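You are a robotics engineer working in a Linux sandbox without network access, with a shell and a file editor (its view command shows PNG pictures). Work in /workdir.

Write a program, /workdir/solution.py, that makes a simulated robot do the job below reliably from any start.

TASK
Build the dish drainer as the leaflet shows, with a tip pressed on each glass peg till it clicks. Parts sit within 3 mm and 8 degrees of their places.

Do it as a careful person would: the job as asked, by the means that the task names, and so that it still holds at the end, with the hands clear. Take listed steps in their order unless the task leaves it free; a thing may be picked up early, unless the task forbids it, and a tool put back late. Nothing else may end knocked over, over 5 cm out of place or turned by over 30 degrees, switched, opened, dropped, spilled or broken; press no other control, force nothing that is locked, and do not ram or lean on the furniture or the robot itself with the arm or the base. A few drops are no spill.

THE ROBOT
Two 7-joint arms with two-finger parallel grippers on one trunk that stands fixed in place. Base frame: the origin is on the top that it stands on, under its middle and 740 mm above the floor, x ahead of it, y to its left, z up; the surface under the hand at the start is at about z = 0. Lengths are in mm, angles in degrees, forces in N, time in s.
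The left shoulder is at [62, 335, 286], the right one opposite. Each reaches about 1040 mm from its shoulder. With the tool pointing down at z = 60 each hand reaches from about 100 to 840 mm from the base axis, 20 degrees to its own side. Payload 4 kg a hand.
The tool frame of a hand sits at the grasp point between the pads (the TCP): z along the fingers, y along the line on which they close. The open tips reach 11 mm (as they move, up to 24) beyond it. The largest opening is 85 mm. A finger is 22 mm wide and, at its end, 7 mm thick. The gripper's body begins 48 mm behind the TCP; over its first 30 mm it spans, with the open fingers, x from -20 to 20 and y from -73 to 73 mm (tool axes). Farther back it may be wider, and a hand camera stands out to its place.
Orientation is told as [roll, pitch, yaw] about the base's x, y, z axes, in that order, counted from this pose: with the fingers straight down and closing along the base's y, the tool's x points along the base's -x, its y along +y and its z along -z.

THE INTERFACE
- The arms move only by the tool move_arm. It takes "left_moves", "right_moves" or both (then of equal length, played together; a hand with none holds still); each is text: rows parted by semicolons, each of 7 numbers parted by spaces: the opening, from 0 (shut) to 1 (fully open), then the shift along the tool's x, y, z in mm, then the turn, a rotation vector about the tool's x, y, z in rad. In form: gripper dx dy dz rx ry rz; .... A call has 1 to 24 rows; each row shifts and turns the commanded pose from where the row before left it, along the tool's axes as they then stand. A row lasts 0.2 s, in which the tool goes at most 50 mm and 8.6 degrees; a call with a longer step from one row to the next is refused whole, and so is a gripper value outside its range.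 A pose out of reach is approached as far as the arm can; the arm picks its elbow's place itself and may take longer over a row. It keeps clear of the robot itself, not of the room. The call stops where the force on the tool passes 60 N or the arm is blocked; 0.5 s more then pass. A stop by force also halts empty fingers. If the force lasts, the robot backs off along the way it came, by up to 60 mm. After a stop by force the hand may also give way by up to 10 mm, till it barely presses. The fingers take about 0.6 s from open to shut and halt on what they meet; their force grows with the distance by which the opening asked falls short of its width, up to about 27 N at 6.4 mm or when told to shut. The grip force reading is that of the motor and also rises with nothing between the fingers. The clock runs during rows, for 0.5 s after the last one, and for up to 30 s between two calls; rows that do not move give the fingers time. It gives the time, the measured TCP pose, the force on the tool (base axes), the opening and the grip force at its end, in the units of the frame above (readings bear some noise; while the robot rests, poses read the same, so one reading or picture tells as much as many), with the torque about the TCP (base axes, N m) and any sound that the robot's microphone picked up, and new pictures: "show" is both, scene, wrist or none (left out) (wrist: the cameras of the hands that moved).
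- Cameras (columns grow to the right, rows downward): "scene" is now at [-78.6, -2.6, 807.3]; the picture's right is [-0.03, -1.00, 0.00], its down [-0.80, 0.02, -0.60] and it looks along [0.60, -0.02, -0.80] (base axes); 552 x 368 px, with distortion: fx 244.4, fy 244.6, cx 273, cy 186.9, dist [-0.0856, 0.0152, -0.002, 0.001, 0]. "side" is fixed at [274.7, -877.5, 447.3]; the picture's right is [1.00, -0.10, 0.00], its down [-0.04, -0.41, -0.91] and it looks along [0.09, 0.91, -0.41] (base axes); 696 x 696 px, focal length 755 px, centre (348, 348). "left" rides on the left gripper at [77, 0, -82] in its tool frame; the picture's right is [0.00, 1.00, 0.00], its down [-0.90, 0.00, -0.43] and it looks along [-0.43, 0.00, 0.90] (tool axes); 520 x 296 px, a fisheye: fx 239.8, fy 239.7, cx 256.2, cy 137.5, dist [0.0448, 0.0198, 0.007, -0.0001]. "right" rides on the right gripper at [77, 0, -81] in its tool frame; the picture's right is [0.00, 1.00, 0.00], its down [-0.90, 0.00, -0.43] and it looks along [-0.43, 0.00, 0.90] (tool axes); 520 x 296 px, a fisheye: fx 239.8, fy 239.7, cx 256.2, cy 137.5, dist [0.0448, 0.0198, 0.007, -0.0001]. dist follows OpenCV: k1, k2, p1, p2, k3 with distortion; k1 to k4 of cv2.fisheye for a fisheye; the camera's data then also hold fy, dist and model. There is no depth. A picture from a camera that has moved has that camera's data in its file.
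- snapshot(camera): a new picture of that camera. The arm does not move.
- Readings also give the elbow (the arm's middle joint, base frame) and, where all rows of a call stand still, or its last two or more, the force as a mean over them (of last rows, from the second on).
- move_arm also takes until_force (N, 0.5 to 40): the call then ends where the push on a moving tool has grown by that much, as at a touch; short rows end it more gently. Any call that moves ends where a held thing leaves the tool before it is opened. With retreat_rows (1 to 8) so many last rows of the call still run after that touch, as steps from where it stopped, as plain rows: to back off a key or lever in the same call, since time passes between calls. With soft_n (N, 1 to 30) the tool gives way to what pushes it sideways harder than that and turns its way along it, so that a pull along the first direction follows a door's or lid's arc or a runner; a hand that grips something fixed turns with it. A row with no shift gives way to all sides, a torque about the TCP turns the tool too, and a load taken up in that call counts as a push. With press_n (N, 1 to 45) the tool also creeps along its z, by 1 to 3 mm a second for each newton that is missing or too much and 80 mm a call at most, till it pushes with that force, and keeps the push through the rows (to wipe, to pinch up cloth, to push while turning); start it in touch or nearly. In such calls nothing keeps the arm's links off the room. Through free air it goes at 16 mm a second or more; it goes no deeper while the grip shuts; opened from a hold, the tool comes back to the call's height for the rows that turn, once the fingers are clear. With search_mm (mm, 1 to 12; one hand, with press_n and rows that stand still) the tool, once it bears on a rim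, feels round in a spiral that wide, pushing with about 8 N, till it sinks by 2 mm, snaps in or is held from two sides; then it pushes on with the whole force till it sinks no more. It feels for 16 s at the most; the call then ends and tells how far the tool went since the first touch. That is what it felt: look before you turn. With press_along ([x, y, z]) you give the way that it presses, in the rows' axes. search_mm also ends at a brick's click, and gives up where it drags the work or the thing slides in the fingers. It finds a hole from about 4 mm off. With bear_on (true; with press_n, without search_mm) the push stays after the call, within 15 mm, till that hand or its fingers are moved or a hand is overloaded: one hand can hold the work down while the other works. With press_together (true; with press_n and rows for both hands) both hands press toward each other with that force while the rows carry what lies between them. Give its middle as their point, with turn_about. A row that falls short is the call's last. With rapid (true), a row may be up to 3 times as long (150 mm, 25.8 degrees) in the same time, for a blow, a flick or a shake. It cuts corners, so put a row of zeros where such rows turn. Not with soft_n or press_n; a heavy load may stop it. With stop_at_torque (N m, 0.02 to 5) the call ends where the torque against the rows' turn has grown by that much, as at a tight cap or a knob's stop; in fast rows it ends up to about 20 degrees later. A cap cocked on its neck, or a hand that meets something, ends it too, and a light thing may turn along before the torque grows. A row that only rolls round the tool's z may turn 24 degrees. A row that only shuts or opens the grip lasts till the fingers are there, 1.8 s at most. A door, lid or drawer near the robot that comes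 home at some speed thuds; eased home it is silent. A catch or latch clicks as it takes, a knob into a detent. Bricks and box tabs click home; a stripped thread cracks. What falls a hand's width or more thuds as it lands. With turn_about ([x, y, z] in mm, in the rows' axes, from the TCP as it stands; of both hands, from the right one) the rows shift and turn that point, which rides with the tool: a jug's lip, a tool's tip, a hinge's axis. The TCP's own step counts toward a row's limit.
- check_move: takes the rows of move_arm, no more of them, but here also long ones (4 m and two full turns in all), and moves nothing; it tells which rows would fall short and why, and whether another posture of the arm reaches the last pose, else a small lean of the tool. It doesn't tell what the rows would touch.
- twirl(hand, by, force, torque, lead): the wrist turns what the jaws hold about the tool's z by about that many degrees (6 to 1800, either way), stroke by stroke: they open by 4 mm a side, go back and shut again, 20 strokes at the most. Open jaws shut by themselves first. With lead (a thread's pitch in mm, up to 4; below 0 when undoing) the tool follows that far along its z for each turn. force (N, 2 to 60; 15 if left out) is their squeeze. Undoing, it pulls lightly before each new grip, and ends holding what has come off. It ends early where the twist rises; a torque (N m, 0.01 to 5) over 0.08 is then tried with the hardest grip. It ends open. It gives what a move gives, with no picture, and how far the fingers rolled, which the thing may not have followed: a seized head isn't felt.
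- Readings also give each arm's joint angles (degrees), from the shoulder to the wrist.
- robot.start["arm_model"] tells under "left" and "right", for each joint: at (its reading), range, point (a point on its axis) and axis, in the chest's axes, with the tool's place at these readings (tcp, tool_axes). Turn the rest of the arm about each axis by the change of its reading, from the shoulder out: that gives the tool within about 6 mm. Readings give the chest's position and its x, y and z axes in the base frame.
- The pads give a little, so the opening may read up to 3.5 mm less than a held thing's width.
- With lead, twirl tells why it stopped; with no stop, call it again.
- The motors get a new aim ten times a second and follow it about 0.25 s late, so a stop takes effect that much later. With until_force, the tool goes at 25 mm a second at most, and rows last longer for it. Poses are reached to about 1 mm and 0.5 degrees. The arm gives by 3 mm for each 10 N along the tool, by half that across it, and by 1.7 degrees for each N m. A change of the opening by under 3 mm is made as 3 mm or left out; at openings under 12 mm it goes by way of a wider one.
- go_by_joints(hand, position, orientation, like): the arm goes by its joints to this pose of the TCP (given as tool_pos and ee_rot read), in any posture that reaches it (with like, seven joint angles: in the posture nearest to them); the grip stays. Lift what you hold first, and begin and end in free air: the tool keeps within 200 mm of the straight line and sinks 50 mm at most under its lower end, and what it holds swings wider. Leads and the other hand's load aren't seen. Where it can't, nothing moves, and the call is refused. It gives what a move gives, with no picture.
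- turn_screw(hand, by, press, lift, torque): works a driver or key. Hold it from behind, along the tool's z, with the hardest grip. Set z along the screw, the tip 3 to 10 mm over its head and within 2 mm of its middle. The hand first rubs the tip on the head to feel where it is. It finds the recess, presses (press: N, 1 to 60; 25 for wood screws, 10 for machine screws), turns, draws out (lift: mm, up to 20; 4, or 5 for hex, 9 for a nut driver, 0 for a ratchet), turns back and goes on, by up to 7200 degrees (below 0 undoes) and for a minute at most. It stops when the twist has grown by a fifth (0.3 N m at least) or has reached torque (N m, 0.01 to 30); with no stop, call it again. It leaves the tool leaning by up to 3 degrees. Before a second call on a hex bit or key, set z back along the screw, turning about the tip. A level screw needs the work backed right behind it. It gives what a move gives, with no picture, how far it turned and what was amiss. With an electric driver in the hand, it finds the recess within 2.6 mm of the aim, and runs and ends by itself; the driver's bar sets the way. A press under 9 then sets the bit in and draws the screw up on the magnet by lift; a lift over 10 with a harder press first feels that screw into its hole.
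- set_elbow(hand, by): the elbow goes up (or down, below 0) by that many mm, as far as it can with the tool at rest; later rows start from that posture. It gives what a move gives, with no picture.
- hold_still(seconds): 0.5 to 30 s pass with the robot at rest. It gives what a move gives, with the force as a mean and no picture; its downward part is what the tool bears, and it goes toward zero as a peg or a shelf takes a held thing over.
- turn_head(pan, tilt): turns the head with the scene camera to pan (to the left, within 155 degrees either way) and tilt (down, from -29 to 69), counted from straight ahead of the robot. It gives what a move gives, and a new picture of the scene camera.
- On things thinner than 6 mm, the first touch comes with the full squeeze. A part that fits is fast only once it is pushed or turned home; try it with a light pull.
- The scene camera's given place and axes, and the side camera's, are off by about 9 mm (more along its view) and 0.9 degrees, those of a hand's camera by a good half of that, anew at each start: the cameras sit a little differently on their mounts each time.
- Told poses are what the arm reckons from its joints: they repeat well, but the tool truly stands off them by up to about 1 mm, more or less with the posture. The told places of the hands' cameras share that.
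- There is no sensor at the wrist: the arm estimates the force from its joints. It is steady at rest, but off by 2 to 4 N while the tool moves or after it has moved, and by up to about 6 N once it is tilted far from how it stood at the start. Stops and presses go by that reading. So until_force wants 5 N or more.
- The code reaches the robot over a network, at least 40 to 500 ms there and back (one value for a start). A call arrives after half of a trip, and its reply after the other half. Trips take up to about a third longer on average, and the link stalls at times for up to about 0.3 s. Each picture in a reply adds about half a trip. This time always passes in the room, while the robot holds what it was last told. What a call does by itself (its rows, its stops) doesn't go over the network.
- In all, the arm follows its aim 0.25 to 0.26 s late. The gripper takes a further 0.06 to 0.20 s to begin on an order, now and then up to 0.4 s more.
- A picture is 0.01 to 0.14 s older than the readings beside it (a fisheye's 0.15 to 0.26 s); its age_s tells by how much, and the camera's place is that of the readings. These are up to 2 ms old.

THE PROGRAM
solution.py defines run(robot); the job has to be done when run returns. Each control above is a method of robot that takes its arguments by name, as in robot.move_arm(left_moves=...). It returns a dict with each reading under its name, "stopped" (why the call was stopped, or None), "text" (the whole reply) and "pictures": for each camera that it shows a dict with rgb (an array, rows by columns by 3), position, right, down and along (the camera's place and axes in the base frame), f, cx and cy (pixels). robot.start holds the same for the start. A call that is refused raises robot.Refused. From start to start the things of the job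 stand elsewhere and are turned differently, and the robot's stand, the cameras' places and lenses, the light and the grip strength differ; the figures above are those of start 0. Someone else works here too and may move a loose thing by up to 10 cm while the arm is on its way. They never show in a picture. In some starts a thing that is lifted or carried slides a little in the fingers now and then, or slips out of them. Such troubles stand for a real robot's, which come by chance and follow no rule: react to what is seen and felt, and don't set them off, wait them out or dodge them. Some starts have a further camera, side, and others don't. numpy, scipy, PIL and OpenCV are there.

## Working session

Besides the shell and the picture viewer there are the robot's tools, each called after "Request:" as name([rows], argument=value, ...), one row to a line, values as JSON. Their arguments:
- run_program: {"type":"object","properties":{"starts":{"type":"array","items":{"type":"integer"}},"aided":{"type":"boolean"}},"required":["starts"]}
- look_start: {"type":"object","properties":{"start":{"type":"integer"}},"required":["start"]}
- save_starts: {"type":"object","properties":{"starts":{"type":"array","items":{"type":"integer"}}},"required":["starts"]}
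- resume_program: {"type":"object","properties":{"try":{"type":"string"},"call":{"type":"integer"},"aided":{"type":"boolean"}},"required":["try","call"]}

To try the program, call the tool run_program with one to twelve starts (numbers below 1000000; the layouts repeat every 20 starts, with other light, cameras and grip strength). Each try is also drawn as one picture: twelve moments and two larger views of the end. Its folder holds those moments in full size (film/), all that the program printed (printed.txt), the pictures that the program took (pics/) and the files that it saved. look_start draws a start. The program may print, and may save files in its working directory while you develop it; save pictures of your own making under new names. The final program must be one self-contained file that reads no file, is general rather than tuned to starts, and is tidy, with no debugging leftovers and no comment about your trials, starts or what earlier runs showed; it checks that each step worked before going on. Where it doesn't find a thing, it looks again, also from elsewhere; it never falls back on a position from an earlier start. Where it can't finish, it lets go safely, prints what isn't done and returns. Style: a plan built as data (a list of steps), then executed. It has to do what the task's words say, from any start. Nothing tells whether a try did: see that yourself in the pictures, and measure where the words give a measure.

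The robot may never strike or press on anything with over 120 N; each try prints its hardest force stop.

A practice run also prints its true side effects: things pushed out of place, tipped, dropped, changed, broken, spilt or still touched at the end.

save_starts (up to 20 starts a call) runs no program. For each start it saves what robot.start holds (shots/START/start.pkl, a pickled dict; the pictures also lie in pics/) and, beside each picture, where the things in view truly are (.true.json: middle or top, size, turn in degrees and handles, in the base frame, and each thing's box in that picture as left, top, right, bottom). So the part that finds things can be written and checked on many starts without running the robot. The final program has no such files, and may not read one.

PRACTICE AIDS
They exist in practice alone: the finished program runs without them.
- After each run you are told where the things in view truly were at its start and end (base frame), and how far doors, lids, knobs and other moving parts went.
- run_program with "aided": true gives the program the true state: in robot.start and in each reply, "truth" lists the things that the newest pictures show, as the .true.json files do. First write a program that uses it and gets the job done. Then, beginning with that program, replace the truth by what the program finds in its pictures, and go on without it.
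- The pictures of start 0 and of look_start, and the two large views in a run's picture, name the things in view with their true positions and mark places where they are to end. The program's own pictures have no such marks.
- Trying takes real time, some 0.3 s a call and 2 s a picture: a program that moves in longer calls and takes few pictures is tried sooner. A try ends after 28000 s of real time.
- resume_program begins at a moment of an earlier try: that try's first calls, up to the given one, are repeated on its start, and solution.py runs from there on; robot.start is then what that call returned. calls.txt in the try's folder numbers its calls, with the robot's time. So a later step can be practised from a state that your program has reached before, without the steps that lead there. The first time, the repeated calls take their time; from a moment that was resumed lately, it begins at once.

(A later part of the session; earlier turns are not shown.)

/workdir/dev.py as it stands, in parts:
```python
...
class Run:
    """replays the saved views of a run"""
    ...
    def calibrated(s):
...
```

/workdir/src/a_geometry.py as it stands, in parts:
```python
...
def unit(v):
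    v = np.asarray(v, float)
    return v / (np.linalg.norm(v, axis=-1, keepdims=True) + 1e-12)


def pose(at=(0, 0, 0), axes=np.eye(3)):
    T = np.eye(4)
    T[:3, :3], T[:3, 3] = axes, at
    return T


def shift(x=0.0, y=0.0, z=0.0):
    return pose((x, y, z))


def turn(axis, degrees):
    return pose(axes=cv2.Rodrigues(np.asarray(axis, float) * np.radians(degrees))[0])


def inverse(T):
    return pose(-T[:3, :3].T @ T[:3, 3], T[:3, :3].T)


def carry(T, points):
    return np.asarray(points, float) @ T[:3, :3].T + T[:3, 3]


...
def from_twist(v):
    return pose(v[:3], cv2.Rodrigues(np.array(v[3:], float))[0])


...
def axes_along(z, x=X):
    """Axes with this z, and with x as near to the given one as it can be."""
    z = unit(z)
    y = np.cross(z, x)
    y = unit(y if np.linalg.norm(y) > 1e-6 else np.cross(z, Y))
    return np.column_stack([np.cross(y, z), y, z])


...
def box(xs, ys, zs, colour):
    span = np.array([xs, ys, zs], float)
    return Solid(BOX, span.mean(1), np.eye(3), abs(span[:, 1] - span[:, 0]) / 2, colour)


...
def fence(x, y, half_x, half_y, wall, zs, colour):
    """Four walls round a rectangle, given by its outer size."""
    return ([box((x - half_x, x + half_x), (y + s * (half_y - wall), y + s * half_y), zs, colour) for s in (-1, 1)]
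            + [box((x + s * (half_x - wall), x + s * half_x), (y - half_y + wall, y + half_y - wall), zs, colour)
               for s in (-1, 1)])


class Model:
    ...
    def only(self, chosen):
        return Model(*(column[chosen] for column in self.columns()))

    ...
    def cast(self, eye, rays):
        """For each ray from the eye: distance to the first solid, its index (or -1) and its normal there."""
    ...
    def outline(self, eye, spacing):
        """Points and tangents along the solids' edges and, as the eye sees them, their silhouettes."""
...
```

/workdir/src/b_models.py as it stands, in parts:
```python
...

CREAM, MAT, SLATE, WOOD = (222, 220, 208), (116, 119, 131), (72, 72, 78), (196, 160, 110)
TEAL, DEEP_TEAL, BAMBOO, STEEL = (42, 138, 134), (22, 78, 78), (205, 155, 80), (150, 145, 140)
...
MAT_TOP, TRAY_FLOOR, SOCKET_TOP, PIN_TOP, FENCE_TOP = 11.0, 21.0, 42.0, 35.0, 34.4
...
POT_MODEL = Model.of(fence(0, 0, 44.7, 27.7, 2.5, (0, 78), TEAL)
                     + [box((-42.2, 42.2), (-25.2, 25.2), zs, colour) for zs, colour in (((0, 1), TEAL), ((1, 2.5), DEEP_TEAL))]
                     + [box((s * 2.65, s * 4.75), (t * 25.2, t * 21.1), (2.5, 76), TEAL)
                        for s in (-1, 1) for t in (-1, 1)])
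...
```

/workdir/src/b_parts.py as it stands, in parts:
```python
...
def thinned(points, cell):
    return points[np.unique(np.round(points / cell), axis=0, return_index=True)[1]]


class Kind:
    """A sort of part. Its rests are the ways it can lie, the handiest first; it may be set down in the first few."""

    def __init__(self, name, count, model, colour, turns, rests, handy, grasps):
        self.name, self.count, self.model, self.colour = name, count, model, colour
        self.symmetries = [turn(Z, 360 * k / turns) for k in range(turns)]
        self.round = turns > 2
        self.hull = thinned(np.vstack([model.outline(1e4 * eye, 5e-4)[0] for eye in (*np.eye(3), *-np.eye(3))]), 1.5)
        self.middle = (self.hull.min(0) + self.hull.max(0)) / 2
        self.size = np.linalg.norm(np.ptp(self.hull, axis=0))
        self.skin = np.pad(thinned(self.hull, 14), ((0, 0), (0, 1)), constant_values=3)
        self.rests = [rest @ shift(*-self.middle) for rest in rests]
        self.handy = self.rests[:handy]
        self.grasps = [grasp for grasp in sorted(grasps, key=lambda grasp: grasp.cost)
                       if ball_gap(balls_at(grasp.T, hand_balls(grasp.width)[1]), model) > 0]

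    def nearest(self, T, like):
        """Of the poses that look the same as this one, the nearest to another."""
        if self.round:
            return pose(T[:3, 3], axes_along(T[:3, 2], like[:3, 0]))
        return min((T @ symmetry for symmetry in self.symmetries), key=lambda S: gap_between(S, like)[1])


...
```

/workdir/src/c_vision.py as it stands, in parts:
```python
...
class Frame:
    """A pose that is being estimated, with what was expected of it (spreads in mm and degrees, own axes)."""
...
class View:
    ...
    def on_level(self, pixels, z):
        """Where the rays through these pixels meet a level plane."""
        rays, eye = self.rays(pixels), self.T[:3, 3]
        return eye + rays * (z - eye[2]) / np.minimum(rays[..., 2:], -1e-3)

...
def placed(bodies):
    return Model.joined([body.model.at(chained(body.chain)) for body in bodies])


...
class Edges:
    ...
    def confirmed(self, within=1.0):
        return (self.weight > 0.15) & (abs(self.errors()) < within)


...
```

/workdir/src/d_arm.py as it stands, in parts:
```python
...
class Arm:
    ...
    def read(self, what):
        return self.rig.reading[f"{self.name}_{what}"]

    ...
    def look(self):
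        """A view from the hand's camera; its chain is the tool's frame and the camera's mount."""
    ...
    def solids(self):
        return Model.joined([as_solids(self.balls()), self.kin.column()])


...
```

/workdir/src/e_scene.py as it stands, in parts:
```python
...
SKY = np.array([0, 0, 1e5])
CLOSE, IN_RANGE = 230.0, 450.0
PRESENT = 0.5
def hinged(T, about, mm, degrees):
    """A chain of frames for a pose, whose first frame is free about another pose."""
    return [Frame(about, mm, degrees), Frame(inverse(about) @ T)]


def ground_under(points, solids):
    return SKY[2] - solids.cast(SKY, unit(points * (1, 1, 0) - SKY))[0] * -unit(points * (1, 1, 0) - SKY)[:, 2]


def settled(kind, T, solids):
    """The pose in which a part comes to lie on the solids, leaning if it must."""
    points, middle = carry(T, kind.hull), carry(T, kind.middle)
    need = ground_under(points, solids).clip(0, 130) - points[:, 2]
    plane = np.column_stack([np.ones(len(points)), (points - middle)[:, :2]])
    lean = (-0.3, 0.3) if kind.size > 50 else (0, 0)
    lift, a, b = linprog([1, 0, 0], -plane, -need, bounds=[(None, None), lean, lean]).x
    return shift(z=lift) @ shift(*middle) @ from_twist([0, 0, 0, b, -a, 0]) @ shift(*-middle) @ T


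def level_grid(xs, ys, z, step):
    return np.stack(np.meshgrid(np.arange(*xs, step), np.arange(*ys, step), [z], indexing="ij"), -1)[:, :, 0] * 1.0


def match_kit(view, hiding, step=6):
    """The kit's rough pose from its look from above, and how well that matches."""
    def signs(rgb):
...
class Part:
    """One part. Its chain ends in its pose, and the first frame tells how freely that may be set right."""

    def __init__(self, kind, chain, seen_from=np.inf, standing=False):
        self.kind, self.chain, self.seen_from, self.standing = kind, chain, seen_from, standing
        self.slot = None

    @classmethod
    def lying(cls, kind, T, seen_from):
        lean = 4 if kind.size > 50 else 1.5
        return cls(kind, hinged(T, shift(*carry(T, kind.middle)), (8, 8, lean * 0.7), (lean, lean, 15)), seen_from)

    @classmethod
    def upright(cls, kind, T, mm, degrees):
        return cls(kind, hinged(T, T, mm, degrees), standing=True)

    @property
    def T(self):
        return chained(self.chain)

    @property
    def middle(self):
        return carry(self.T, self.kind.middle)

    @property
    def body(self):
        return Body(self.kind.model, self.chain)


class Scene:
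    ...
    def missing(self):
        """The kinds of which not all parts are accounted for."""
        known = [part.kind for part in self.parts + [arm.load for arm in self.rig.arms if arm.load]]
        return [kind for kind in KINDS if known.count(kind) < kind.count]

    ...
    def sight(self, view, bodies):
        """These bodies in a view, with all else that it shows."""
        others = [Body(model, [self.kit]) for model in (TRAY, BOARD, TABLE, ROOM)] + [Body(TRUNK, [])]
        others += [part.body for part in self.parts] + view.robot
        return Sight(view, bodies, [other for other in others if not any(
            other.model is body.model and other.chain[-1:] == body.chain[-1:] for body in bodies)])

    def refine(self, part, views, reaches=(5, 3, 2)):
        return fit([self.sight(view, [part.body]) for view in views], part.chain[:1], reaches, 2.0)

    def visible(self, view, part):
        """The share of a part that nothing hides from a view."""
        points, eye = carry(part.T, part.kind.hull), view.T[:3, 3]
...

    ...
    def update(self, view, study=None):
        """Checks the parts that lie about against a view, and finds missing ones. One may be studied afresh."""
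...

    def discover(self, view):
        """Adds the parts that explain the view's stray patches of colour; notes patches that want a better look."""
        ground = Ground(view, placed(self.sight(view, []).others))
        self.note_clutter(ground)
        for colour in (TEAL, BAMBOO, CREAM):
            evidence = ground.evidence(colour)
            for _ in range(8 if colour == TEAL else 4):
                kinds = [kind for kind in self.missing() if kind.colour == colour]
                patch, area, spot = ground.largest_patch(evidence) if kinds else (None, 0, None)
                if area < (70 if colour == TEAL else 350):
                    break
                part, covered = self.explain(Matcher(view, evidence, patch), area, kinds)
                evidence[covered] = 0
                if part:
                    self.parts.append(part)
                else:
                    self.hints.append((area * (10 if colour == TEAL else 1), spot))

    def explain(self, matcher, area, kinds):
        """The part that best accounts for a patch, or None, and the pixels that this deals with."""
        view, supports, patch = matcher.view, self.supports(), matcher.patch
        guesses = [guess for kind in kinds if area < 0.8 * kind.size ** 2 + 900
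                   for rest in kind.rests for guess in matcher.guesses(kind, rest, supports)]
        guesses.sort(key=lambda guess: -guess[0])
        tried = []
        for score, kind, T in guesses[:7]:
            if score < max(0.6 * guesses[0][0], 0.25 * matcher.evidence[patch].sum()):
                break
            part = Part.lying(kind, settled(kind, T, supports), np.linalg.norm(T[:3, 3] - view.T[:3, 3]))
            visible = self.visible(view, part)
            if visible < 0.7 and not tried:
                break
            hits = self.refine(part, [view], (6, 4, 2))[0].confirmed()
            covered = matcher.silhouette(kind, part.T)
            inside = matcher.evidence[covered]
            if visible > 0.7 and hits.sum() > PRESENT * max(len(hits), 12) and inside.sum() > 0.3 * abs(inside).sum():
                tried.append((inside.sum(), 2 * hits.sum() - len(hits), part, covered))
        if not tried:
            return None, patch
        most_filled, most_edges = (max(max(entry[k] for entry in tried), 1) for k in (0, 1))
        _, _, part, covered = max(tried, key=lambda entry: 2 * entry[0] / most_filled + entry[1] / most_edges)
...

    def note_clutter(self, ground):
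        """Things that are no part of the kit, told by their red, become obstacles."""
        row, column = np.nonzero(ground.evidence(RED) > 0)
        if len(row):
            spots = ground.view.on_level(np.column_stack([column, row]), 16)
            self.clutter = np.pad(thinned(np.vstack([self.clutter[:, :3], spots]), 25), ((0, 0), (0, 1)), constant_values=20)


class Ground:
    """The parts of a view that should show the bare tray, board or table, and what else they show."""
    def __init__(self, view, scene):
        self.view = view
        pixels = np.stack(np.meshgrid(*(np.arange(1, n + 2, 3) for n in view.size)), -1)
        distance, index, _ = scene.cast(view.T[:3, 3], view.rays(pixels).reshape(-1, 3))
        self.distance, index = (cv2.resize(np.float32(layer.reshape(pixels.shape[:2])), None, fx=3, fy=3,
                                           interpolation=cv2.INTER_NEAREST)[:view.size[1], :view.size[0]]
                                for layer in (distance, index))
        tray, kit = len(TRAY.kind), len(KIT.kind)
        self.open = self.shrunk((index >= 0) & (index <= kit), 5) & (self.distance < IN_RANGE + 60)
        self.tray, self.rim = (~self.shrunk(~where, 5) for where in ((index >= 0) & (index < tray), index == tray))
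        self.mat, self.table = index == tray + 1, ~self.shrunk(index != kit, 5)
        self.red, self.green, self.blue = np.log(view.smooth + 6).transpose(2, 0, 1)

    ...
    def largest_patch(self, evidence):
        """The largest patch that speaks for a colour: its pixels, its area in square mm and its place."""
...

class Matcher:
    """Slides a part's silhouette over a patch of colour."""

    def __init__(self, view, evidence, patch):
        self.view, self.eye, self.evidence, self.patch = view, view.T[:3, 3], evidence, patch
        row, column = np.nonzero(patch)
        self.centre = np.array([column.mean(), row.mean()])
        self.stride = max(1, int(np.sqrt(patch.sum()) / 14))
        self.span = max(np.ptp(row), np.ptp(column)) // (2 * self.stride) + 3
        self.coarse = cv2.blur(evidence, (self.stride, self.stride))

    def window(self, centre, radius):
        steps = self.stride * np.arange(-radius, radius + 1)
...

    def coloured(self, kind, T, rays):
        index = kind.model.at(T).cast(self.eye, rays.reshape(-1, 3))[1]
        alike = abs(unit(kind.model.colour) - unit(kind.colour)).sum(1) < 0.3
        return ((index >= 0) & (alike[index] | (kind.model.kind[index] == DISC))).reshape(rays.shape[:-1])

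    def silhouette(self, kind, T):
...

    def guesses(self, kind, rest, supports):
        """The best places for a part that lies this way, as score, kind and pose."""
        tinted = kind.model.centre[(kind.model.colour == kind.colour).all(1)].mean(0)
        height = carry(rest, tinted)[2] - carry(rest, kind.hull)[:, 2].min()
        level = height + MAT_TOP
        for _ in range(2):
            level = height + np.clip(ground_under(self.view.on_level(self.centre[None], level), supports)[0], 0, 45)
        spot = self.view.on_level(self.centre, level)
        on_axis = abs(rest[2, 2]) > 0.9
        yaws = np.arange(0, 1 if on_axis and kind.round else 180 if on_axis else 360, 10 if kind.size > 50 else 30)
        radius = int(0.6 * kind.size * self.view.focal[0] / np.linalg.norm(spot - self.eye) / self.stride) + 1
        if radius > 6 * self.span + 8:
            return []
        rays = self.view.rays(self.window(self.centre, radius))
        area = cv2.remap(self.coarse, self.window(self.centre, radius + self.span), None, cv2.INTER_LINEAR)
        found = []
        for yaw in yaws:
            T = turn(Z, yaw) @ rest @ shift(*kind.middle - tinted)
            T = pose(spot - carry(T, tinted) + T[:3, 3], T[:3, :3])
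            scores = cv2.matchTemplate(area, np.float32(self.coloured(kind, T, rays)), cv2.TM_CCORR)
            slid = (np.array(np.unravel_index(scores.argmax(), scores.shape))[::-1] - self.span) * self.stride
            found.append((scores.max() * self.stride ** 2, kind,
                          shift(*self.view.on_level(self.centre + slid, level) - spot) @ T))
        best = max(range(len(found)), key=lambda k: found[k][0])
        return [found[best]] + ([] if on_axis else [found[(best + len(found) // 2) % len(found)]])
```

View /workdir/v/m.png

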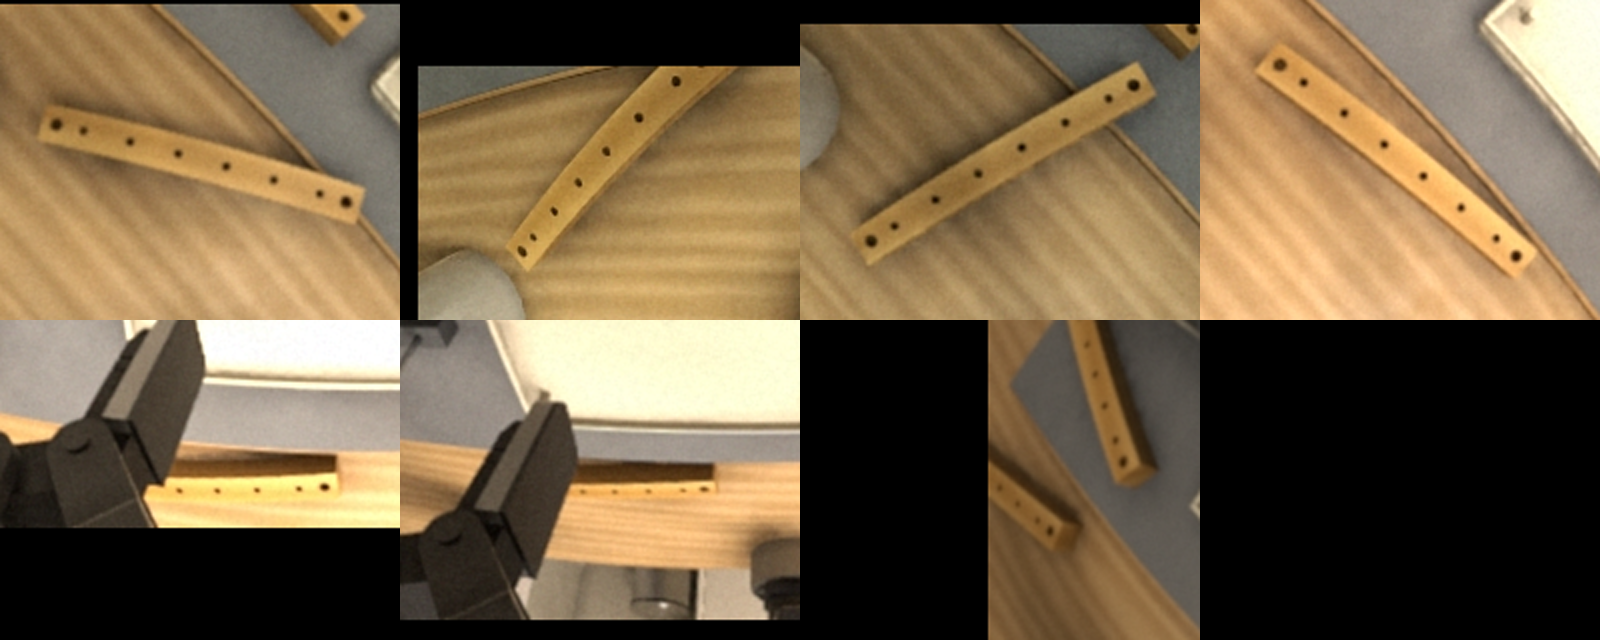

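```bash
cd /workdir && python3 - <<'EOF'
import re
def sub(f,a,b,n=1):
    s=open(f).read(); assert a in s,(f,a); open(f,'w').write(s.replace(a,b,n))
f='src/b_models.py'
sub(f,"(72, 72, 78), (196, 160, 110)","(72, 72, 78), (178, 140, 96)")
sub(f,"""                     + [box((-42.2, 42.2), (-25.2, 25.2), zs, colour) for zs, colour in (((0, 1), TEAL), ((1, 2.5), DEEP_TEAL))]
""","""                     + fence(0, 0, 42.2, 25.2, 0.05, (2.5, 77.8), DEEP_TEAL)
                     + [box((-42.2, 42.2), (-25.2, 25.2), (0, 1), TEAL),
                        box((-42.2, 42.2), (-25.2, 25.2), (1, 2.5), DEEP_TEAL)]
""")
f='src/e_scene.py'
s=open(f).read()
a=s.index("def ground_under"); b=s.index("def level_grid")
s=s[:a]+'''def ground_under(points, solids):
    """The height of the topmost solid at each point's place."""
    rays = unit(points * (1, 1, 0) - SKY)
    return (SKY[2] + solids.cast(SKY, rays)[0] * rays[:, 2]).clip(0, 130)


def settled(kind, rest, T, solids):
    """The pose in which a part comes to lie on the solids near this one, on that side, leaning if it must."""
    middle, heading = carry(T, kind.middle), T[:3, :3] @ rest[0, :3]
    T = pose(middle, axes_along(Z, heading)) @ rest
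    points = carry(T, kind.hull) - middle
    inset = points * (1 - 3 / np.maximum(abs(carry(inverse(T), points + middle) - kind.middle).max(0).min(), 4))
    need = ground_under(inset + middle, solids) - (points + middle)[:, 2]
    lean = (-0.3, 0.3) if kind.size > 50 else (0, 0)
    lift, a, b = linprog([1, 0, 0], -np.column_stack([np.ones(len(points)), points[:, :2]]), -need,
                         bounds=[(None, None), lean, lean]).x
    return shift(*middle + lift * Z) @ from_twist([0, 0, 0, b, -a, 0]) @ shift(*-middle) @ T


'''+s[b:]
s=s.replace('''    points = carry(T, kind.hull) - middle
    inset = points * (1 - 3 / np.maximum(abs(carry(inverse(T), points + middle) - kind.middle).max(0).min(), 4))
    need = ground_under(inset + middle, solids) - (points + middle)[:, 2]
''','''    points = carry(T, kind.hull) - middle
    core = carry(T, kind.hull.clip(kind.hull.min(0) + 2.5, kind.hull.max(0) - 2.5))
    need = ground_under(core, solids) - (points + middle)[:, 2]
''')
a=s.index("    @classmethod\n    def lying"); b=s.index("    @classmethod\n    def upright")
s=s[:a]+'''    @classmethod
    def lying(cls, kind, T, seen_from, play=1):
        lean = 0.5 * play
        return cls(kind, hinged(T, shift(*carry(T, kind.middle)), (8, 8, 0.3 * play), (lean, lean, 15)), seen_from)

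'''+s[b:]
a=s.index("    def discover"); b=s.index("    def note_clutter")
s=s[:a]+'''    def discover(self, view):
        """Adds the parts that explain the view's stray patches of colour; notes patches that want a better look."""
        ground = Ground(view, placed(self.sight(view, []).others))
        self.note_clutter(ground)
        for colour in (TEAL, BAMBOO, CREAM):
            evidence = ground.evidence(colour)
            for _ in range(8 if colour == TEAL else 4):
                kinds = [kind for kind in self.missing() if kind.colour == colour]
                patch, area, spot = ground.largest_patch(evidence) if kinds else (None, 0, None)
                if area < (70 if colour == TEAL else 450):
                    break
                kinds = [kind for kind in kinds if area < 1.5 * kind.size ** 2]
                part, covered = None, patch
                if np.linalg.norm(spot - view.T[:3, 3]) < IN_RANGE:
                    part, covered = self.explain(Matcher(view, evidence, patch), kinds)
                evidence[covered] = 0
                if part:
                    self.parts.append(part)
                elif kinds:
                    self.hints.append((min(area, 2000) * (10 if colour == TEAL else 1), spot))

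    def explain(self, matcher, kinds):
        """The part that best accounts for a patch, or None, and the pixels that this deals with."""
        view, supports, patch = matcher.view, self.supports(), matcher.patch
        guesses = [(score, kind, rest, T) for kind in kinds for rest in kind.rests
                   for score, T in matcher.guesses(kind, rest, supports)]
        guesses.sort(key=lambda guess: -guess[0])
        tried = []
        for score, kind, rest, T in guesses[:6]:
            if score < max(0.75 * guesses[0][0], 0.25 * matcher.evidence[patch].sum()):
                break
            if self.visible(view, Part(kind, [Frame(T)])) < 0.75:
                if tried:
                    continue
                break
            part, hits = self.lay(kind, rest, T, view, supports)
            covered = matcher.silhouette(kind, part.T)
            inside = matcher.evidence[covered]
            if hits.sum() > PRESENT * max(len(hits), 12) and inside.sum() > 0.3 * abs(inside).sum():
                tried.append((inside.sum(), 2 * hits.sum() - len(hits), rest is kind.rests[0], part, covered))
        if not tried:
            return None, patch
        most_filled, most_edges = (max(max(entry[k] for entry in tried), 1) for k in (0, 1))
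        *_, part, covered = max(tried, key=lambda t: 2 * t[0] / most_filled + t[1] / most_edges + 0.1 * t[2])
        return part, cv2.dilate(np.uint8(covered), np.ones((5, 5))) > 0

    def lay(self, kind, rest, T, view, supports):
        """Fits a part that lies on the supports, or else on something unknown. Tells which edges are confirmed."""
        distance = np.linalg.norm(carry(T, kind.middle) - view.T[:3, 3])
        for reaches in ((6, 4), (2,)):
            part = Part.lying(kind, settled(kind, rest, T, supports), distance)
            hits, T = self.refine(part, [view], reaches)[0].confirmed(), part.T
        if kind.size > 50 and hits.sum() < 0.8 * len(hits):
            propped = Part.lying(kind, T, distance, play=12)
            more = self.refine(propped, [view], (8, 5, 3, 2))[0].confirmed()
            if more.sum() > hits.sum() + 0.15 * len(hits):
                return propped, more
        return part, hits

'''+s[b:]
a=s.index("        self.stride = max"); b=s.index("        self.span =")
s=s[:a]+"        self.stride = max(1, int(cv2.distanceTransform(np.uint8(patch), cv2.DIST_L2, 3).max() / 6))\n"+s[b:]
a=s.index("    def guesses")
s=s[:a]+'''    def guesses(self, kind, rest, supports):
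        """The best places for a part that lies this way, each with its score."""
        tinted = kind.model.centre[(kind.model.colour == kind.colour).all(1)].mean(0)
        height = carry(rest, tinted)[2] - carry(rest, kind.hull)[:, 2].min()
        level = height + MAT_TOP
        for _ in range(2):
            level = height + min(ground_under(self.view.on_level(self.centre[None], level), supports)[0], 45)
        spot = self.view.on_level(self.centre, level)
        radius = int(0.6 * kind.size * self.view.focal[0] / np.linalg.norm(spot - self.eye) / self.stride) + 1
        if radius > 6 * self.span + 8:
            return []
        rays = self.view.rays(self.window(self.centre, radius))
        area = cv2.remap(self.coarse, self.window(self.centre, radius + self.span), None, cv2.INTER_LINEAR)

        def match(yaw):
            T = shift(*spot) @ turn(Z, yaw) @ rest @ shift(*kind.middle - tinted)
            scores = cv2.matchTemplate(area, np.float32(self.coloured(kind, T, rays)), cv2.TM_CCORR)
            slid = (np.array(np.unravel_index(scores.argmax(), scores.shape))[::-1] - self.span) * self.stride
            return scores.max() * self.stride ** 2, yaw, shift(*self.view.on_level(self.centre + slid, level) - spot) @ T

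        on_axis = abs(rest[2, 2]) > 0.9
        if on_axis and kind.round:
            return [match(0)[::2]]
        best = max(match(yaw) for yaw in range(0, 180 if on_axis else 360, 20))
        for step in (10, 5, 2.5, 1.25)[:4 if kind.size > 50 else 1]:
            best = max(best, match(best[1] - step), match(best[1] + step))
        return [best[::2]] + ([] if on_axis else [match(best[1] + 180)[::2]])
'''
s=s.replace("CLOSE, IN_RANGE = 230.0, 450.0","CLOSE, IN_RANGE, IN_SIGHT = 230.0, 400.0, 560.0").replace("(self.distance < IN_RANGE + 60)","(self.distance < IN_SIGHT)")
s=s.replace("alike = abs(unit(kind.model.colour) - unit(kind.colour)).sum(1) < 0.3","alike = abs(unit(kind.model.colour) - unit(kind.colour)).sum(1) < 0.3")
open(f,'w').write(s)
EOF
export OMP_NUM_THREADS=1 OPENBLAS_NUM_THREADS=1; (python3 t8.py 007_start21 007_start23 007_start25 > /tmp/a.txt 2>&1 &  python3 t8.py 007_start27 007_start34 007_start36 > /tmp/b.txt 2>&1; wait); cat /tmp/a.txt /tmp/b.txt | cut -c1-330
```

```text
== 007_start21 rail[156, 157, 17]y-59t5 rail[292, 258, 22]y-90t0 pot[396, -291, 50]y-5t0 tip[237, -10, 21]y53t0
 v0 12.5s +pot[396.3, -291.6, 50.3] tilt0 yaw85 d337; +tip[237.5, -9.2, 21.3] tilt0 yaw-0 d317; +tip[193.5, -90.3, 10.4] tilt0 yaw0 d352; +rail[292.3, 258.9, 22.0] tilt0 yaw-0 d426; hints [(1078, [207, 69])]
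 v1 1.1s hints []
 v2 1.9s hints [(2575, [174, -183]), (1110, [209, 70])]
 v3 4.8s +tip[171.0, -249.9, 10.6] tilt0 yaw-0 d373; +tip[143.8, -194.0, 10.5] tilt0 yaw0 d373; hints [(2000, [195, 90])]
 v4 1.7s hints []
 v5 0.7s hints []
 v6 0.8s hints [(1024, [209, 70])]
 v7 2.4s hints [(870, [213, 81])]
 v8 7.0s +rail[156.6, 156.7, 16.8] tilt7 yaw31 d320; hints []
 v9 1.2s +tip[169.4, -367.3, 10.7] tilt0 yaw-0 d318; hints []
 END [] pot[396.2, -291.7, 50.4] tilt0 yaw85 d332; tip[237.5, -9.8, 21.4] tilt0 yaw-0 d277; tip[193.6, -90.7, 10.4] tilt0 yaw0 d303; rail[292.3, 258.9, 22.0] tilt0 yaw-0 d426; tip[170.7, -249.5, 10.5] tilt0 yaw-0 d348; tip[143.8, -194.0, 10.5] tilt0 yaw0 d373; rail[156.6, 156.7, 16.8] tilt7 yaw31 d320; tip[169.4, -367.3, 10.7] t
== 007_start23 rail[153, 609, 11]y-76t0 rail[296, 571, 22]y-109t0 pot[369, -9, 50]y92t0 tip[227, -86, 21]y-97t0
 v0 5.2s +rail[296.2, 570.8, 21.5] tilt1 yaw-199 d416; hints [(20000, [360, -37])]
 v1 0.7s hints [(20000, [354, -30]), (3644, [225, 1]), (1036, [215, 514])]
 v2 13.5s hints [(2813, [168, 113]), (2788, [190, 80])]
 v3 2.1s hints [(9401, [390, 23]), (1041, [192, 89]), (2000, [188, 514])]
 v4 6.3s +pot[367.7, -10.0, 49.3] tilt1 yaw2 d363; hints []
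 v5 1.2s hints [(3144, [228, -80])]
 v6 1.9s hints [(1660, [193, 86]), (2000, [190, 512])]
 v7 0.9s hints [(2000, [180, 535])]
 v8 1.9s +tip[225.8, -86.3, 21.3] tilt0 yaw-0 d293; +tip[216.3, -2.3, 21.2] tilt0 yaw-0 d270; +tip[152.3, 104.4, 10.2] tilt0 yaw-0 d304; +tip[176.0, 69.8, 10.2] tilt0 yaw-0 d290; +tip[187.1, -44.9, 10.3] tilt0 yaw-0 d297; hints [(696, [224, -331])]
 END ['bamboo rail'] rail[296.2, 570.8, 21.5] tilt1 yaw-199 d416; pot[368.3, -10.3, 49.2] tilt1 yaw2 d359; tip[225.8, -86.3, 21.3] tilt0 yaw-0 d293; tip[216.3, -2.3, 21.2] tilt0 yaw-0 d270; tip[152.3, 104.4, 10.2] tilt0 yaw-0 d304; tip[176.0, 69.8, 10.2] tilt0 yaw-0 d290; tip[187.1, -44.9, 10.3] tilt0 yaw-0 d297
== 007_start25 rail[141, 185, 18]y166t4 rail[292, 258, 22]y-90t0 pot[358, -275, 50]y-90t0 tip[199, -97, 8]y-90t90
 v0 5.6s +pot[357.6, -275.4, 50.1] tilt0 yaw0 d347; +tip[199.0, -97.8, 8.6] tilt90 yaw-84 d381; hints [(2000, [295, 229])]
 v1 5.5s hints [(2000, [294, 242])]
 v2 1.0s hints [(2754, [174, -28]), (1947, [224, -304]), (2000, [298, 183])]
 v3 2.5s +tip[140.4, -25.7, 10.3] tilt0 yaw-0 d402; hints [(1302, [226, 151]), (1242, [293, 161])]
 v4 1.0s hints [(2000, [298, 243])]
 v5 0.6s hints [(2000, [293, 293])]
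 v6 5.4s hints [(2000, [297, 185])]
 v7 0.6s hints []
 v8 9.1s +rail[140.4, 185.0, 17.6] tilt4 yaw75 d316; hints [(871, [284, 162])]
 v9 1.8s +tip[154.9, -376.4, 10.3] tilt0 yaw-0 d340; +tip[200.2, -323.8, 10.3] tilt0 yaw-0 d324; +tip[198.0, -413.5, 10.3] tilt0 yaw-0 d316; hints [(1316, [376, -711]), (989, [267, -706])]
 END ['bamboo rail'] pot[357.0, -274.7, 49.7] tilt1 yaw0 d266; tip[199.3, -99.3, 8.6] tilt90 yaw-87 d352; tip[140.4, -26.1, 10.3] tilt0 yaw0 d358; rail[140.4, 185.0, 17.6] tilt4 yaw75 d316; tip[154.9, -376.4, 10.3] tilt0 yaw-0 d340; tip[200.2, -323.8, 10.3] tilt0 yaw-0 d324; tip[198.0, -413.5, 10.3] tilt0 yaw-0 d316
== 007_start27 rail[196, 384, 22]y-84t0 rail[247, 433, 22]y-89t0 pot[240, -378, 47]y-35t9 tip[104, 143, 10]y-47t0
 v0 7.7s +tip[187.2, -18.8, 21.3] tilt0 yaw-0 d352; hints [(9380, [259, -323]), (2000, [249, 389]), (1134, [196, 441])]
 v1 0.6s hints [(20000, [248, -330]), (2000, [247, 392]), (2000, [190, 436])]
 v2 0.5s hints [(2361, [256, -316]), (2297, [128, 53]), (1879, [132, 138]), (2000, [216, 338])]
 v3 6.0s +tip[100.5, 52.9, 10.3] tilt0 yaw0 d385; hints []
 v4 0.3s hints [(20000, [256, -333]), (2000, [253, 386])]
 v5 0.3s hints [(20000, [251, -329]), (2000, [249, 397])]
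 v6 0.7s hints [(2424, [256, -316]), (2219, [134, 135]), (2000, [227, 320]), (511, [216, 413])]
 v7 0.4s hints []
 END ['peg tip', 'bamboo rail', 'cutlery pot'] tip[186.9, -18.5, 21.3] tilt0 yaw-0 d294; tip[100.3, 53.0, 10.4] tilt0 yaw-0 d379
== 007_start34 rail[154, 579, 17]y-50t5 rail[299, 643, 22]y104t0 pot[387, 18, 50]y72t0 tip[174, 172, 10]y117t0
 v0 5.2s +pot[386.0, 17.4, 49.3] tilt0 yaw-198 d343; +tip[173.7, 172.6, 10.4] tilt0 yaw-0 d385; hints [(2000, [312, 585])]
 v1 0.7s hints [(866, [222, 502])]
 v2 0.9s +tip[230.8, 93.9, 21.5] tilt0 yaw0 d327; +tip[146.6, 7.1, 9.0] tilt90 yaw35 d420; hints []
 v3 2.8s hints [(877, [215, 497])]
 v4 0.7s hints [(2000, [313, 584])]
 v5 0.7s hints [(2000, [312, 575])]
 v6 2.7s hints [(699, [215, 494])]
 v7 0.9s hints [(2000, [313, 583]), (2000, [194, 526])]
 v8 3.0s +tip[227.7, -191.2, 10.8] tilt180 yaw0 d325; +tip[158.3, -78.5, 10.8] tilt0 yaw-0 d293; hints [(1401, [482, -350]), (478, [374, -261])]
 END ['bamboo rail'] pot[385.9, 17.3, 49.4] tilt0 yaw-198 d337; tip[173.0, 171.9, 10.4] tilt0 yaw-0 d356; tip[230.8, 93.9, 21.5] tilt0 yaw0 d327; tip[148.3, 8.3, 9.1] tilt90 yaw23 d288; tip[227.7, -191.2, 10.8] tilt180 yaw0 d325; tip[158.3, -78.5, 10.8] tilt0 yaw-0 d293
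== 007_start36 rail[177, 187, 11]y98t0 rail[287, 462, 22]y-82t0 pot[317, -185, 50]y-1t0 tip[179, -150, 10]y-153t180
 v0 5.6s hints [(20000, [318, -200]), (2000, [296, 393]), (1734, [210, 117])]
 v1 1.7s hints [(20000, [320, -214]), (2000, [294, 395])]
 v2 0.3s hints [(20000, [306, -200]), (2000, [209, 129])]
 v3 25.1s +tip[235.4, -99.9, 20.8] tilt0 yaw0 d334; +tip[176.4, -150.9, 10.1] tilt0 yaw-0 d393; hints [(6967, [298, -143]), (3534, [158, -186]), (1261, [198, 176])]
 v4 9.3s +pot[316.9, -184.2, 49.5] tilt0 yaw89 d365; hints [(2000, [201, 132]), (2000, [297, 392])]
 v5 6.5s hints [(2000, [296, 385]), (650, [211, 109])]
 v6 1.1s hints [(2000, [209, 138])]
 v7 0.6s hints [(3371, [158, -185]), (1946, [193, 220])]
 v8 6.7s +rail[176.4, 187.6, 11.1] tilt0 yaw8 d309; hints []
 v9 1.9s hints [(2173, [168, -282]), (2166, [171, -316]), (2113, [156, -205])]
 v10 4.5s +rail[285.8, 461.7, 21.5] tilt0 yaw8 d309; hints []
 v11 2.0s hints [(2391, [166, -277]), (2289, [153, -199])]
 v12 0.3s hints []
 END ['peg tip'] tip[235.3, -99.3, 20.8] tilt0 yaw-0 d318; tip[177.3, -147.9, 10.1] tilt0 yaw-0 d338; pot[317.0, -184.5, 49.6] tilt0 yaw89 d242; rail[176.4, 187.6, 11.1] tilt0 yaw8 d309; rail[285.8, 461.7, 21.5] tilt0 yaw8 d309
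```

```bash
cd /workdir && cat > t10.py <<'EOF'
exec(open('dev.py').read())
cv2.setNumThreads(1)
import cProfile,pstats
R=Run('007_start21').calibrated(); v=R.view(0,False)
R2=Run('007_start36').calibrated(); v2=R2.view(3,False)
pr=cProfile.Profile(); pr.enable(); R.scene.update(v); R2.scene.update(v2); pr.disable()
pstats.Stats(pr).sort_stats('cumtime').print_stats(24)
EOF
export OMP_NUM_THREADS=1 OPENBLAS_NUM_THREADS=1; python3 t10.py | cut -c1-150 | tail -32
```

```text
         557470 function calls (554443 primitive calls) in 56.242 seconds

   Ordered by: cumulative time
   List reduced from 345 to 24 due to restriction <24>

   ncalls  tottime  percall  cumtime  percall filename:lineno(function)
       43    0.008    0.000   32.283    0.751 /workdir/src/e_scene.py:321(guesses)
      677    0.172    0.000   31.624    0.047 /workdir/src/e_scene.py:335(match)
     1040   17.598    0.017   28.990    0.028 /workdir/src/a_geometry.py:124(cast)
      701    0.173    0.000   25.323    0.036 /workdir/src/e_scene.py:308(coloured)
     3851    0.009    0.000   19.516    0.005 {built-in method builtins.max}
      463    0.002    0.000   19.507    0.042 /workdir/src/e_scene.py:344(<genexpr>)
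    29792    8.150    0.000    8.150    0.000 {method 'reduce' of 'numpy.ufunc' objects}
      677    5.792    0.009    5.792    0.009 {matchTemplate}
       52    0.002    0.000    3.891    0.075 /workdir/src/e_scene.py:130(refine)
       52    0.043    0.001    3.882    0.075 /workdir/src/c_vision.py:161(fit)
       88    0.041    0.000    3.377    0.038 /workdir/src/c_vision.py:97(__init__)
    18685    0.057    0.000    3.145    0.000 {method 'sum' of 'numpy.ndarray' objects}
     1906    0.014    0.000    2.298    0.001 {method 'max' of 'numpy.ndarray' objects}
     1339    0.013    0.000    2.243    0.002 {method 'min' of 'numpy.ndarray' objects}
     3296    1.757    0.001    1.757    0.001 {built-in method numpy._core._multiarray_umath.c_einsum}
       88    0.016    0.000    1.476    0.017 /workdir/src/c_vision.py:88(expected_colours)
        2    0.006    0.003    1.313    0.656 /workdir/src/e_scene.py:234(__init__)
```

```bash
cd /workdir && python3 - <<'EOF'
def sub(f,a,b,n=1):
    s=open(f).read(); assert a in s,(f,a); open(f,'w').write(s.replace(a,b,n))
f='src/b_parts.py'
sub(f,"""        self.hull = thinned(np.vstack([model.outline(1e4 * eye, 5e-4)[0] for eye in (*np.eye(3), *-np.eye(3))]), 1.5)
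""","""        self.hull, self.tinted = edge_points(model), edge_points(model.only((model.colour == colour).all(1)))
""")
sub(f,"class Kind:",'''def edge_points(model):
    return thinned(np.vstack([model.outline(1e4 * eye, 5e-4)[0] for eye in (*np.eye(3), *-np.eye(3))]), 1.5)


class Kind:''')
f='src/e_scene.py'
s=open(f).read()
a=s.index("class Matcher:")
s=s[:a]+'''def outline_mask(pixels, shape):
    corners = cv2.convexHull(np.int32(np.round(16 * pixels)))
    return cv2.fillConvexPoly(np.zeros(shape, np.float32), corners, 1.0, shift=4)


class Matcher:
    """Slides a part's silhouette over a patch of colour."""

    def __init__(self, view, evidence, patch):
        self.view, self.evidence, self.patch = view, evidence, patch
        pixels = np.argwhere(patch)[:, ::-1]
        self.centre, self.span = pixels.mean(0), np.ptp(pixels, axis=0).max()

    def silhouette(self, kind, T):
        return outline_mask(self.view.pixels(carry(T, kind.tinted)), self.evidence.shape) > 0

    def guesses(self, kind, rest, supports):
        """The best places for a part that lies this way, each with its score."""
        tinted = carry(rest, kind.tinted)
        middle = (tinted.min(0) + tinted.max(0)) / 2
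        height = middle[2] - carry(rest, kind.hull)[:, 2].min()
        level = height + MAT_TOP
        for _ in range(2):
            level = height + min(ground_under(self.view.on_level(self.centre[None], level), supports)[0], 45)
        spot = self.view.on_level(self.centre, level)
        if self.patch.sum() < 0.3 * self.silhouette(kind, shift(*spot - middle) @ rest).sum():
            return []
        stride = max(1, int(np.ptp(tinted, axis=0).min() * self.view.focal[0] / np.linalg.norm(spot - self.view.T[:3, 3]) / 7))
        coarse, play = cv2.blur(self.evidence, (stride, stride)), self.span // (3 * stride) + 3

        def match(yaw):
            T = shift(*spot) @ turn(Z, yaw) @ shift(*-middle) @ rest
            cells = self.view.pixels(carry(T, kind.tinted)) / stride
            low = np.floor(cells.min(0))
            size = np.int32(cells.max(0) - low) + 2
            window = np.stack(np.meshgrid(*(np.arange(-play, n + play) for n in size)), -1) + low
            scores = cv2.matchTemplate(cv2.remap(coarse, np.float32(window * stride), None, cv2.INTER_NEAREST),
                                       outline_mask(cells - low, size[::-1]), cv2.TM_CCORR)
            slid = (np.array(np.unravel_index(scores.argmax(), scores.shape))[::-1] - play) * stride
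            return scores.max() * stride ** 2, yaw, shift(*self.view.on_level(self.centre + slid, level) - spot) @ T

        on_axis = abs(rest[2, 2]) > 0.9
        if on_axis and kind.round:
            return [match(0)[::2]]
        best = max(match(yaw) for yaw in range(0, 180 if on_axis else 360, 20))
        for step in (10, 5, 2.5, 1.25)[:4 if kind.size > 50 else 1]:
            best = max(best, match(best[1] - step), match(best[1] + step))
        return [best[::2]] + ([] if on_axis else [match(best[1] + 180)[::2]])
'''
open(f,'w').write(s)
EOF
export OMP_NUM_THREADS=1 OPENBLAS_NUM_THREADS=1; python3 t10.py | cut -c1-150 | tail -30 | head -16;  (python3 t8.py 007_start21 007_start23 007_start25 > /tmp/a.txt 2>&1 &  python3 t8.py 007_start27 007_start34 007_start36 > /tmp/b.txt 2>&1; wait); cat /tmp/a.txt /tmp/b.txt | grep -v "hints \[\]$" | cut -c1-200;  cat /tmp/a.txt /tmp/b.txt | grep "+" | cut -c1-200 | grep "hints \[\]$"
```

```text
   Ordered by: cumulative time
   List reduced from 346 to 24 due to restriction <24>

   ncalls  tottime  percall  cumtime  percall filename:lineno(function)
      337    2.443    0.007    3.630    0.011 /workdir/src/a_geometry.py:124(cast)
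       52    0.002    0.000    3.583    0.069 /workdir/src/e_scene.py:130(refine)
       52    0.038    0.001    3.574    0.069 /workdir/src/c_vision.py:161(fit)
       88    0.043    0.000    3.107    0.035 /workdir/src/c_vision.py:97(__init__)
       43    0.006    0.000    1.592    0.037 /workdir/src/e_scene.py:309(guesses)
      291    0.135    0.000    1.414    0.005 /workdir/src/e_scene.py:323(match)
       88    0.014    0.000    1.391    0.016 /workdir/src/c_vision.py:88(expected_colours)
        2    0.015    0.007    1.148    0.574 /workdir/src/e_scene.py:234(__init__)
     3757    0.003    0.000    1.043    0.000 {built-in method builtins.max}
      211    0.001    0.000    1.039    0.005 /workdir/src/e_scene.py:337(<genexpr>)
    16421    0.897    0.000    0.897    0.000 {method 'reduce' of 'numpy.ufunc' objects}
== 007_start21 rail[156, 157, 17]y-59t5 rail[292, 258, 22]y-90t0 pot[396, -291, 50]y-5t0 tip[237, -10, 21]y53t0
 v0 6.0s +pot[396.3, -291.6, 50.3] tilt0 yaw85 d339; +tip[237.5, -9.3, 21.3] tilt0 yaw-0 d318; +tip[193.5, -90.3, 10.4] tilt0 yaw0 d353; +rail[292.3, 258.8, 22.0] tilt0 yaw-0 d428; hints [(1078, [207,
 v2 1.4s hints [(2575, [174, -183]), (1110, [209, 70])]
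 v3 1.5s +tip[171.0, -249.9, 10.6] tilt0 yaw-0 d374; +tip[143.8, -194.0, 10.5] tilt0 yaw0 d374; hints [(2000, [195, 90])]
 v6 0.8s hints [(1024, [209, 70])]
 v7 0.7s hints [(870, [213, 81])]
 v9 0.7s hints [(2231, [177, -370])]
 END [] pot[396.2, -291.7, 50.5] tilt0 yaw85 d332; tip[237.5, -9.8, 21.4] tilt0 yaw0 d277; tip[193.5, -90.7, 10.4] tilt0 yaw0 d303; rail[292.0, 258.0, 22.1] tilt1 yaw0 d347; tip[170.8, -250.5, 10.6] t
== 007_start23 rail[153, 609, 11]y-76t0 rail[296, 571, 22]y-109t0 pot[369, -9, 50]y92t0 tip[227, -86, 21]y-97t0
 v0 1.3s +rail[296.2, 570.8, 21.5] tilt1 yaw-199 d414; hints [(20000, [360, -37])]
 v1 0.2s hints [(20000, [354, -30]), (3644, [225, 1]), (1036, [215, 514])]
 v2 0.4s hints [(2813, [168, 113]), (2788, [190, 80])]
 v3 0.9s hints [(9401, [390, 23]), (1041, [192, 89]), (2000, [188, 514])]
 v5 0.5s hints [(3144, [228, -80])]
 v6 0.9s hints [(1660, [193, 86]), (2000, [190, 512])]
 v7 0.3s hints [(2000, [180, 535])]
 v8 1.4s +tip[225.8, -86.4, 21.3] tilt0 yaw-0 d293; +tip[216.2, -2.3, 21.2] tilt0 yaw-0 d270; +tip[152.3, 104.4, 10.2] tilt0 yaw-0 d304; +tip[176.0, 69.8, 10.2] tilt0 yaw-0 d290; hints [(2039, [193, -
 END ['peg tip', 'bamboo rail'] rail[296.2, 570.8, 21.5] tilt1 yaw-199 d414; pot[368.3, -10.4, 49.1] tilt1 yaw2 d359; tip[225.8, -86.4, 21.3] tilt0 yaw-0 d293; tip[216.2, -2.3, 21.2] tilt0 yaw-0 d270;
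== 007_start25 rail[141, 185, 18]y166t4 rail[292, 258, 22]y-90t0 pot[358, -275, 50]y-90t0 tip[199, -97, 8]y-90t90
 v0 3.9s +pot[357.6, -275.4, 50.1] tilt0 yaw0 d353; hints [(2696, [213, -94]), (2000, [295, 229])]
 v1 1.3s hints [(2000, [294, 242])]
 v2 0.7s hints [(2754, [174, -28]), (2004, [226, -93]), (1947, [224, -304]), (2000, [298, 183])]
 v3 0.8s +tip[140.4, -25.8, 10.3] tilt0 yaw-0 d402; +tip[199.1, -96.7, 10.3] tilt0 yaw-0 d353; hints [(1302, [226, 151]), (1242, [293, 161])]
 v4 0.9s hints [(2000, [298, 243])]
 v5 0.5s hints [(2000, [293, 293])]
 v6 1.3s hints [(2000, [297, 185])]
 v8 1.4s +rail[140.4, 185.0, 17.6] tilt4 yaw75 d316; hints [(871, [284, 162])]
 v9 1.4s +tip[154.9, -376.5, 10.3] tilt0 yaw-0 d341; +tip[198.0, -413.5, 10.3] tilt0 yaw-0 d316; hints [(2420, [208, -330]), (1316, [376, -711]), (989, [267, -706])]
 END ['peg tip', 'bamboo rail'] pot[357.0, -274.7, 49.7] tilt1 yaw0 d266; tip[140.4, -25.8, 10.3] tilt0 yaw-0 d358; tip[200.4, -97.0, 10.3] tilt0 yaw0 d350; rail[140.4, 185.0, 17.6] tilt4 yaw75 d316; 
== 007_start27 rail[196, 384, 22]y-84t0 rail[247, 433, 22]y-89t0 pot[240, -378, 47]y-35t9 tip[104, 143, 10]y-47t0
 v0 1.3s +tip[187.3, -18.8, 21.3] tilt0 yaw-0 d352; hints [(9380, [259, -323]), (2000, [249, 389]), (1134, [196, 441])]
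 v1 0.4s hints [(20000, [248, -330]), (2000, [247, 392]), (2000, [190, 436])]
 v2 0.4s hints [(2361, [256, -316]), (2297, [128, 53]), (1879, [132, 138]), (2000, [216, 338])]
 v4 0.4s hints [(20000, [256, -333]), (2000, [253, 386])]
 v5 0.4s hints [(20000, [251, -329]), (2000, [249, 397])]
 v6 0.6s hints [(2424, [256, -316]), (2219, [134, 135]), (2000, [227, 320]), (511, [216, 413])]
 END ['peg tip', 'bamboo rail', 'cutlery pot'] tip[186.9, -18.5, 21.3] tilt0 yaw-0 d294; tip[100.3, 53.0, 10.4] tilt0 yaw-0 d379
== 007_start34 rail[154, 579, 17]y-50t5 rail[299, 643, 22]y104t0 pot[387, 18, 50]y72t0 tip[174, 172, 10]y117t0
 v0 4.6s +pot[386.0, 17.4, 49.3] tilt0 yaw-198 d345; hints [(2953, [189, 177]), (2000, [312, 585])]
 v1 0.9s hints [(2069, [202, 178]), (866, [222, 502])]
 v3 0.4s hints [(877, [215, 497])]
 v4 0.9s hints [(2000, [313, 584])]
 v5 0.7s hints [(2000, [312, 575])]
 v6 0.4s hints [(699, [215, 494])]
 v7 0.3s hints [(2000, [313, 583]), (2000, [194, 526])]
 v8 0.8s +tip[227.6, -191.2, 10.8] tilt180 yaw0 d326; +tip[158.3, -78.5, 10.8] tilt0 yaw-0 d293; hints [(1401, [482, -350]), (478, [374, -261])]
 END ['bamboo rail'] pot[385.9, 17.3, 49.4] tilt0 yaw-198 d337; tip[230.8, 93.9, 21.5] tilt0 yaw0 d328; tip[148.4, 8.2, 9.0] tilt90 yaw22 d288; tip[173.0, 171.9, 10.4] tilt0 yaw-0 d357; tip[227.6, -19
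== 007_start36 rail[177, 187, 11]y98t0 rail[287, 462, 22]y-82t0 pot[317, -185, 50]y-1t0 tip[179, -150, 10]y-153t180
 v0 0.5s hints [(20000, [318, -200]), (2000, [296, 393]), (1734, [210, 117])]
 v1 0.5s hints [(20000, [320, -214]), (2000, [294, 395])]
 v2 0.2s hints [(20000, [306, -200]), (2000, [209, 129])]
 v3 0.6s +tip[235.4, -99.9, 20.8] tilt0 yaw-0 d334; hints [(6967, [298, -143]), (3534, [158, -186]), (3359, [190, -141]), (1261, [198, 176])]
 v4 1.1s hints [(20000, [309, -205]), (2000, [201, 132]), (2000, [297, 392])]
 v5 1.6s +pot[317.0, -186.1, 49.0] tilt1 yaw89 d341; hints [(2000, [296, 385]), (650, [211, 109])]
 v6 0.8s hints [(2000, [209, 138])]
 v7 0.8s hints [(3373, [190, -141]), (3371, [158, -185]), (1946, [193, 220])]
 v9 2.3s hints [(2393, [188, -157]), (2173, [168, -282]), (2166, [171, -316]), (2113, [156, -205])]
 v11 1.4s +tip[176.4, -148.8, 10.1] tilt0 yaw-0 d342; hints [(2391, [166, -277]), (2289, [153, -199])]
 END ['peg tip'] tip[235.3, -99.3, 20.8] tilt0 yaw-0 d318; pot[317.0, -184.5, 49.6] tilt0 yaw89 d242; rail[176.4, 187.6, 11.1] tilt0 yaw8 d310; rail[285.8, 461.7, 21.5] tilt0 yaw8 d309; tip[176.4, -14
 v8 1.2s +rail[156.6, 156.7, 16.8] tilt7 yaw31 d320; hints []
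 v14 0.5s +tip[169.2, -367.0, 9.0] tilt90 yaw87 d424; hints []
 v4 4.9s +pot[367.7, -10.0, 49.2] tilt1 yaw2 d366; hints []
 v3 0.7s +tip[100.5, 52.8, 10.3] tilt0 yaw0 d384; hints []
 v2 1.1s +tip[230.8, 93.9, 21.5] tilt0 yaw0 d328; +tip[146.6, 7.1, 9.0] tilt90 yaw35 d419; +tip[173.0, 171.9, 10.4] tilt0 yaw-0 d357; hints []
 v8 1.5s +rail[176.4, 187.6, 11.1] tilt0 yaw8 d310; hints []
 v10 1.4s +rail[285.8, 461.7, 21.5] tilt0 yaw8 d309; hints []
```

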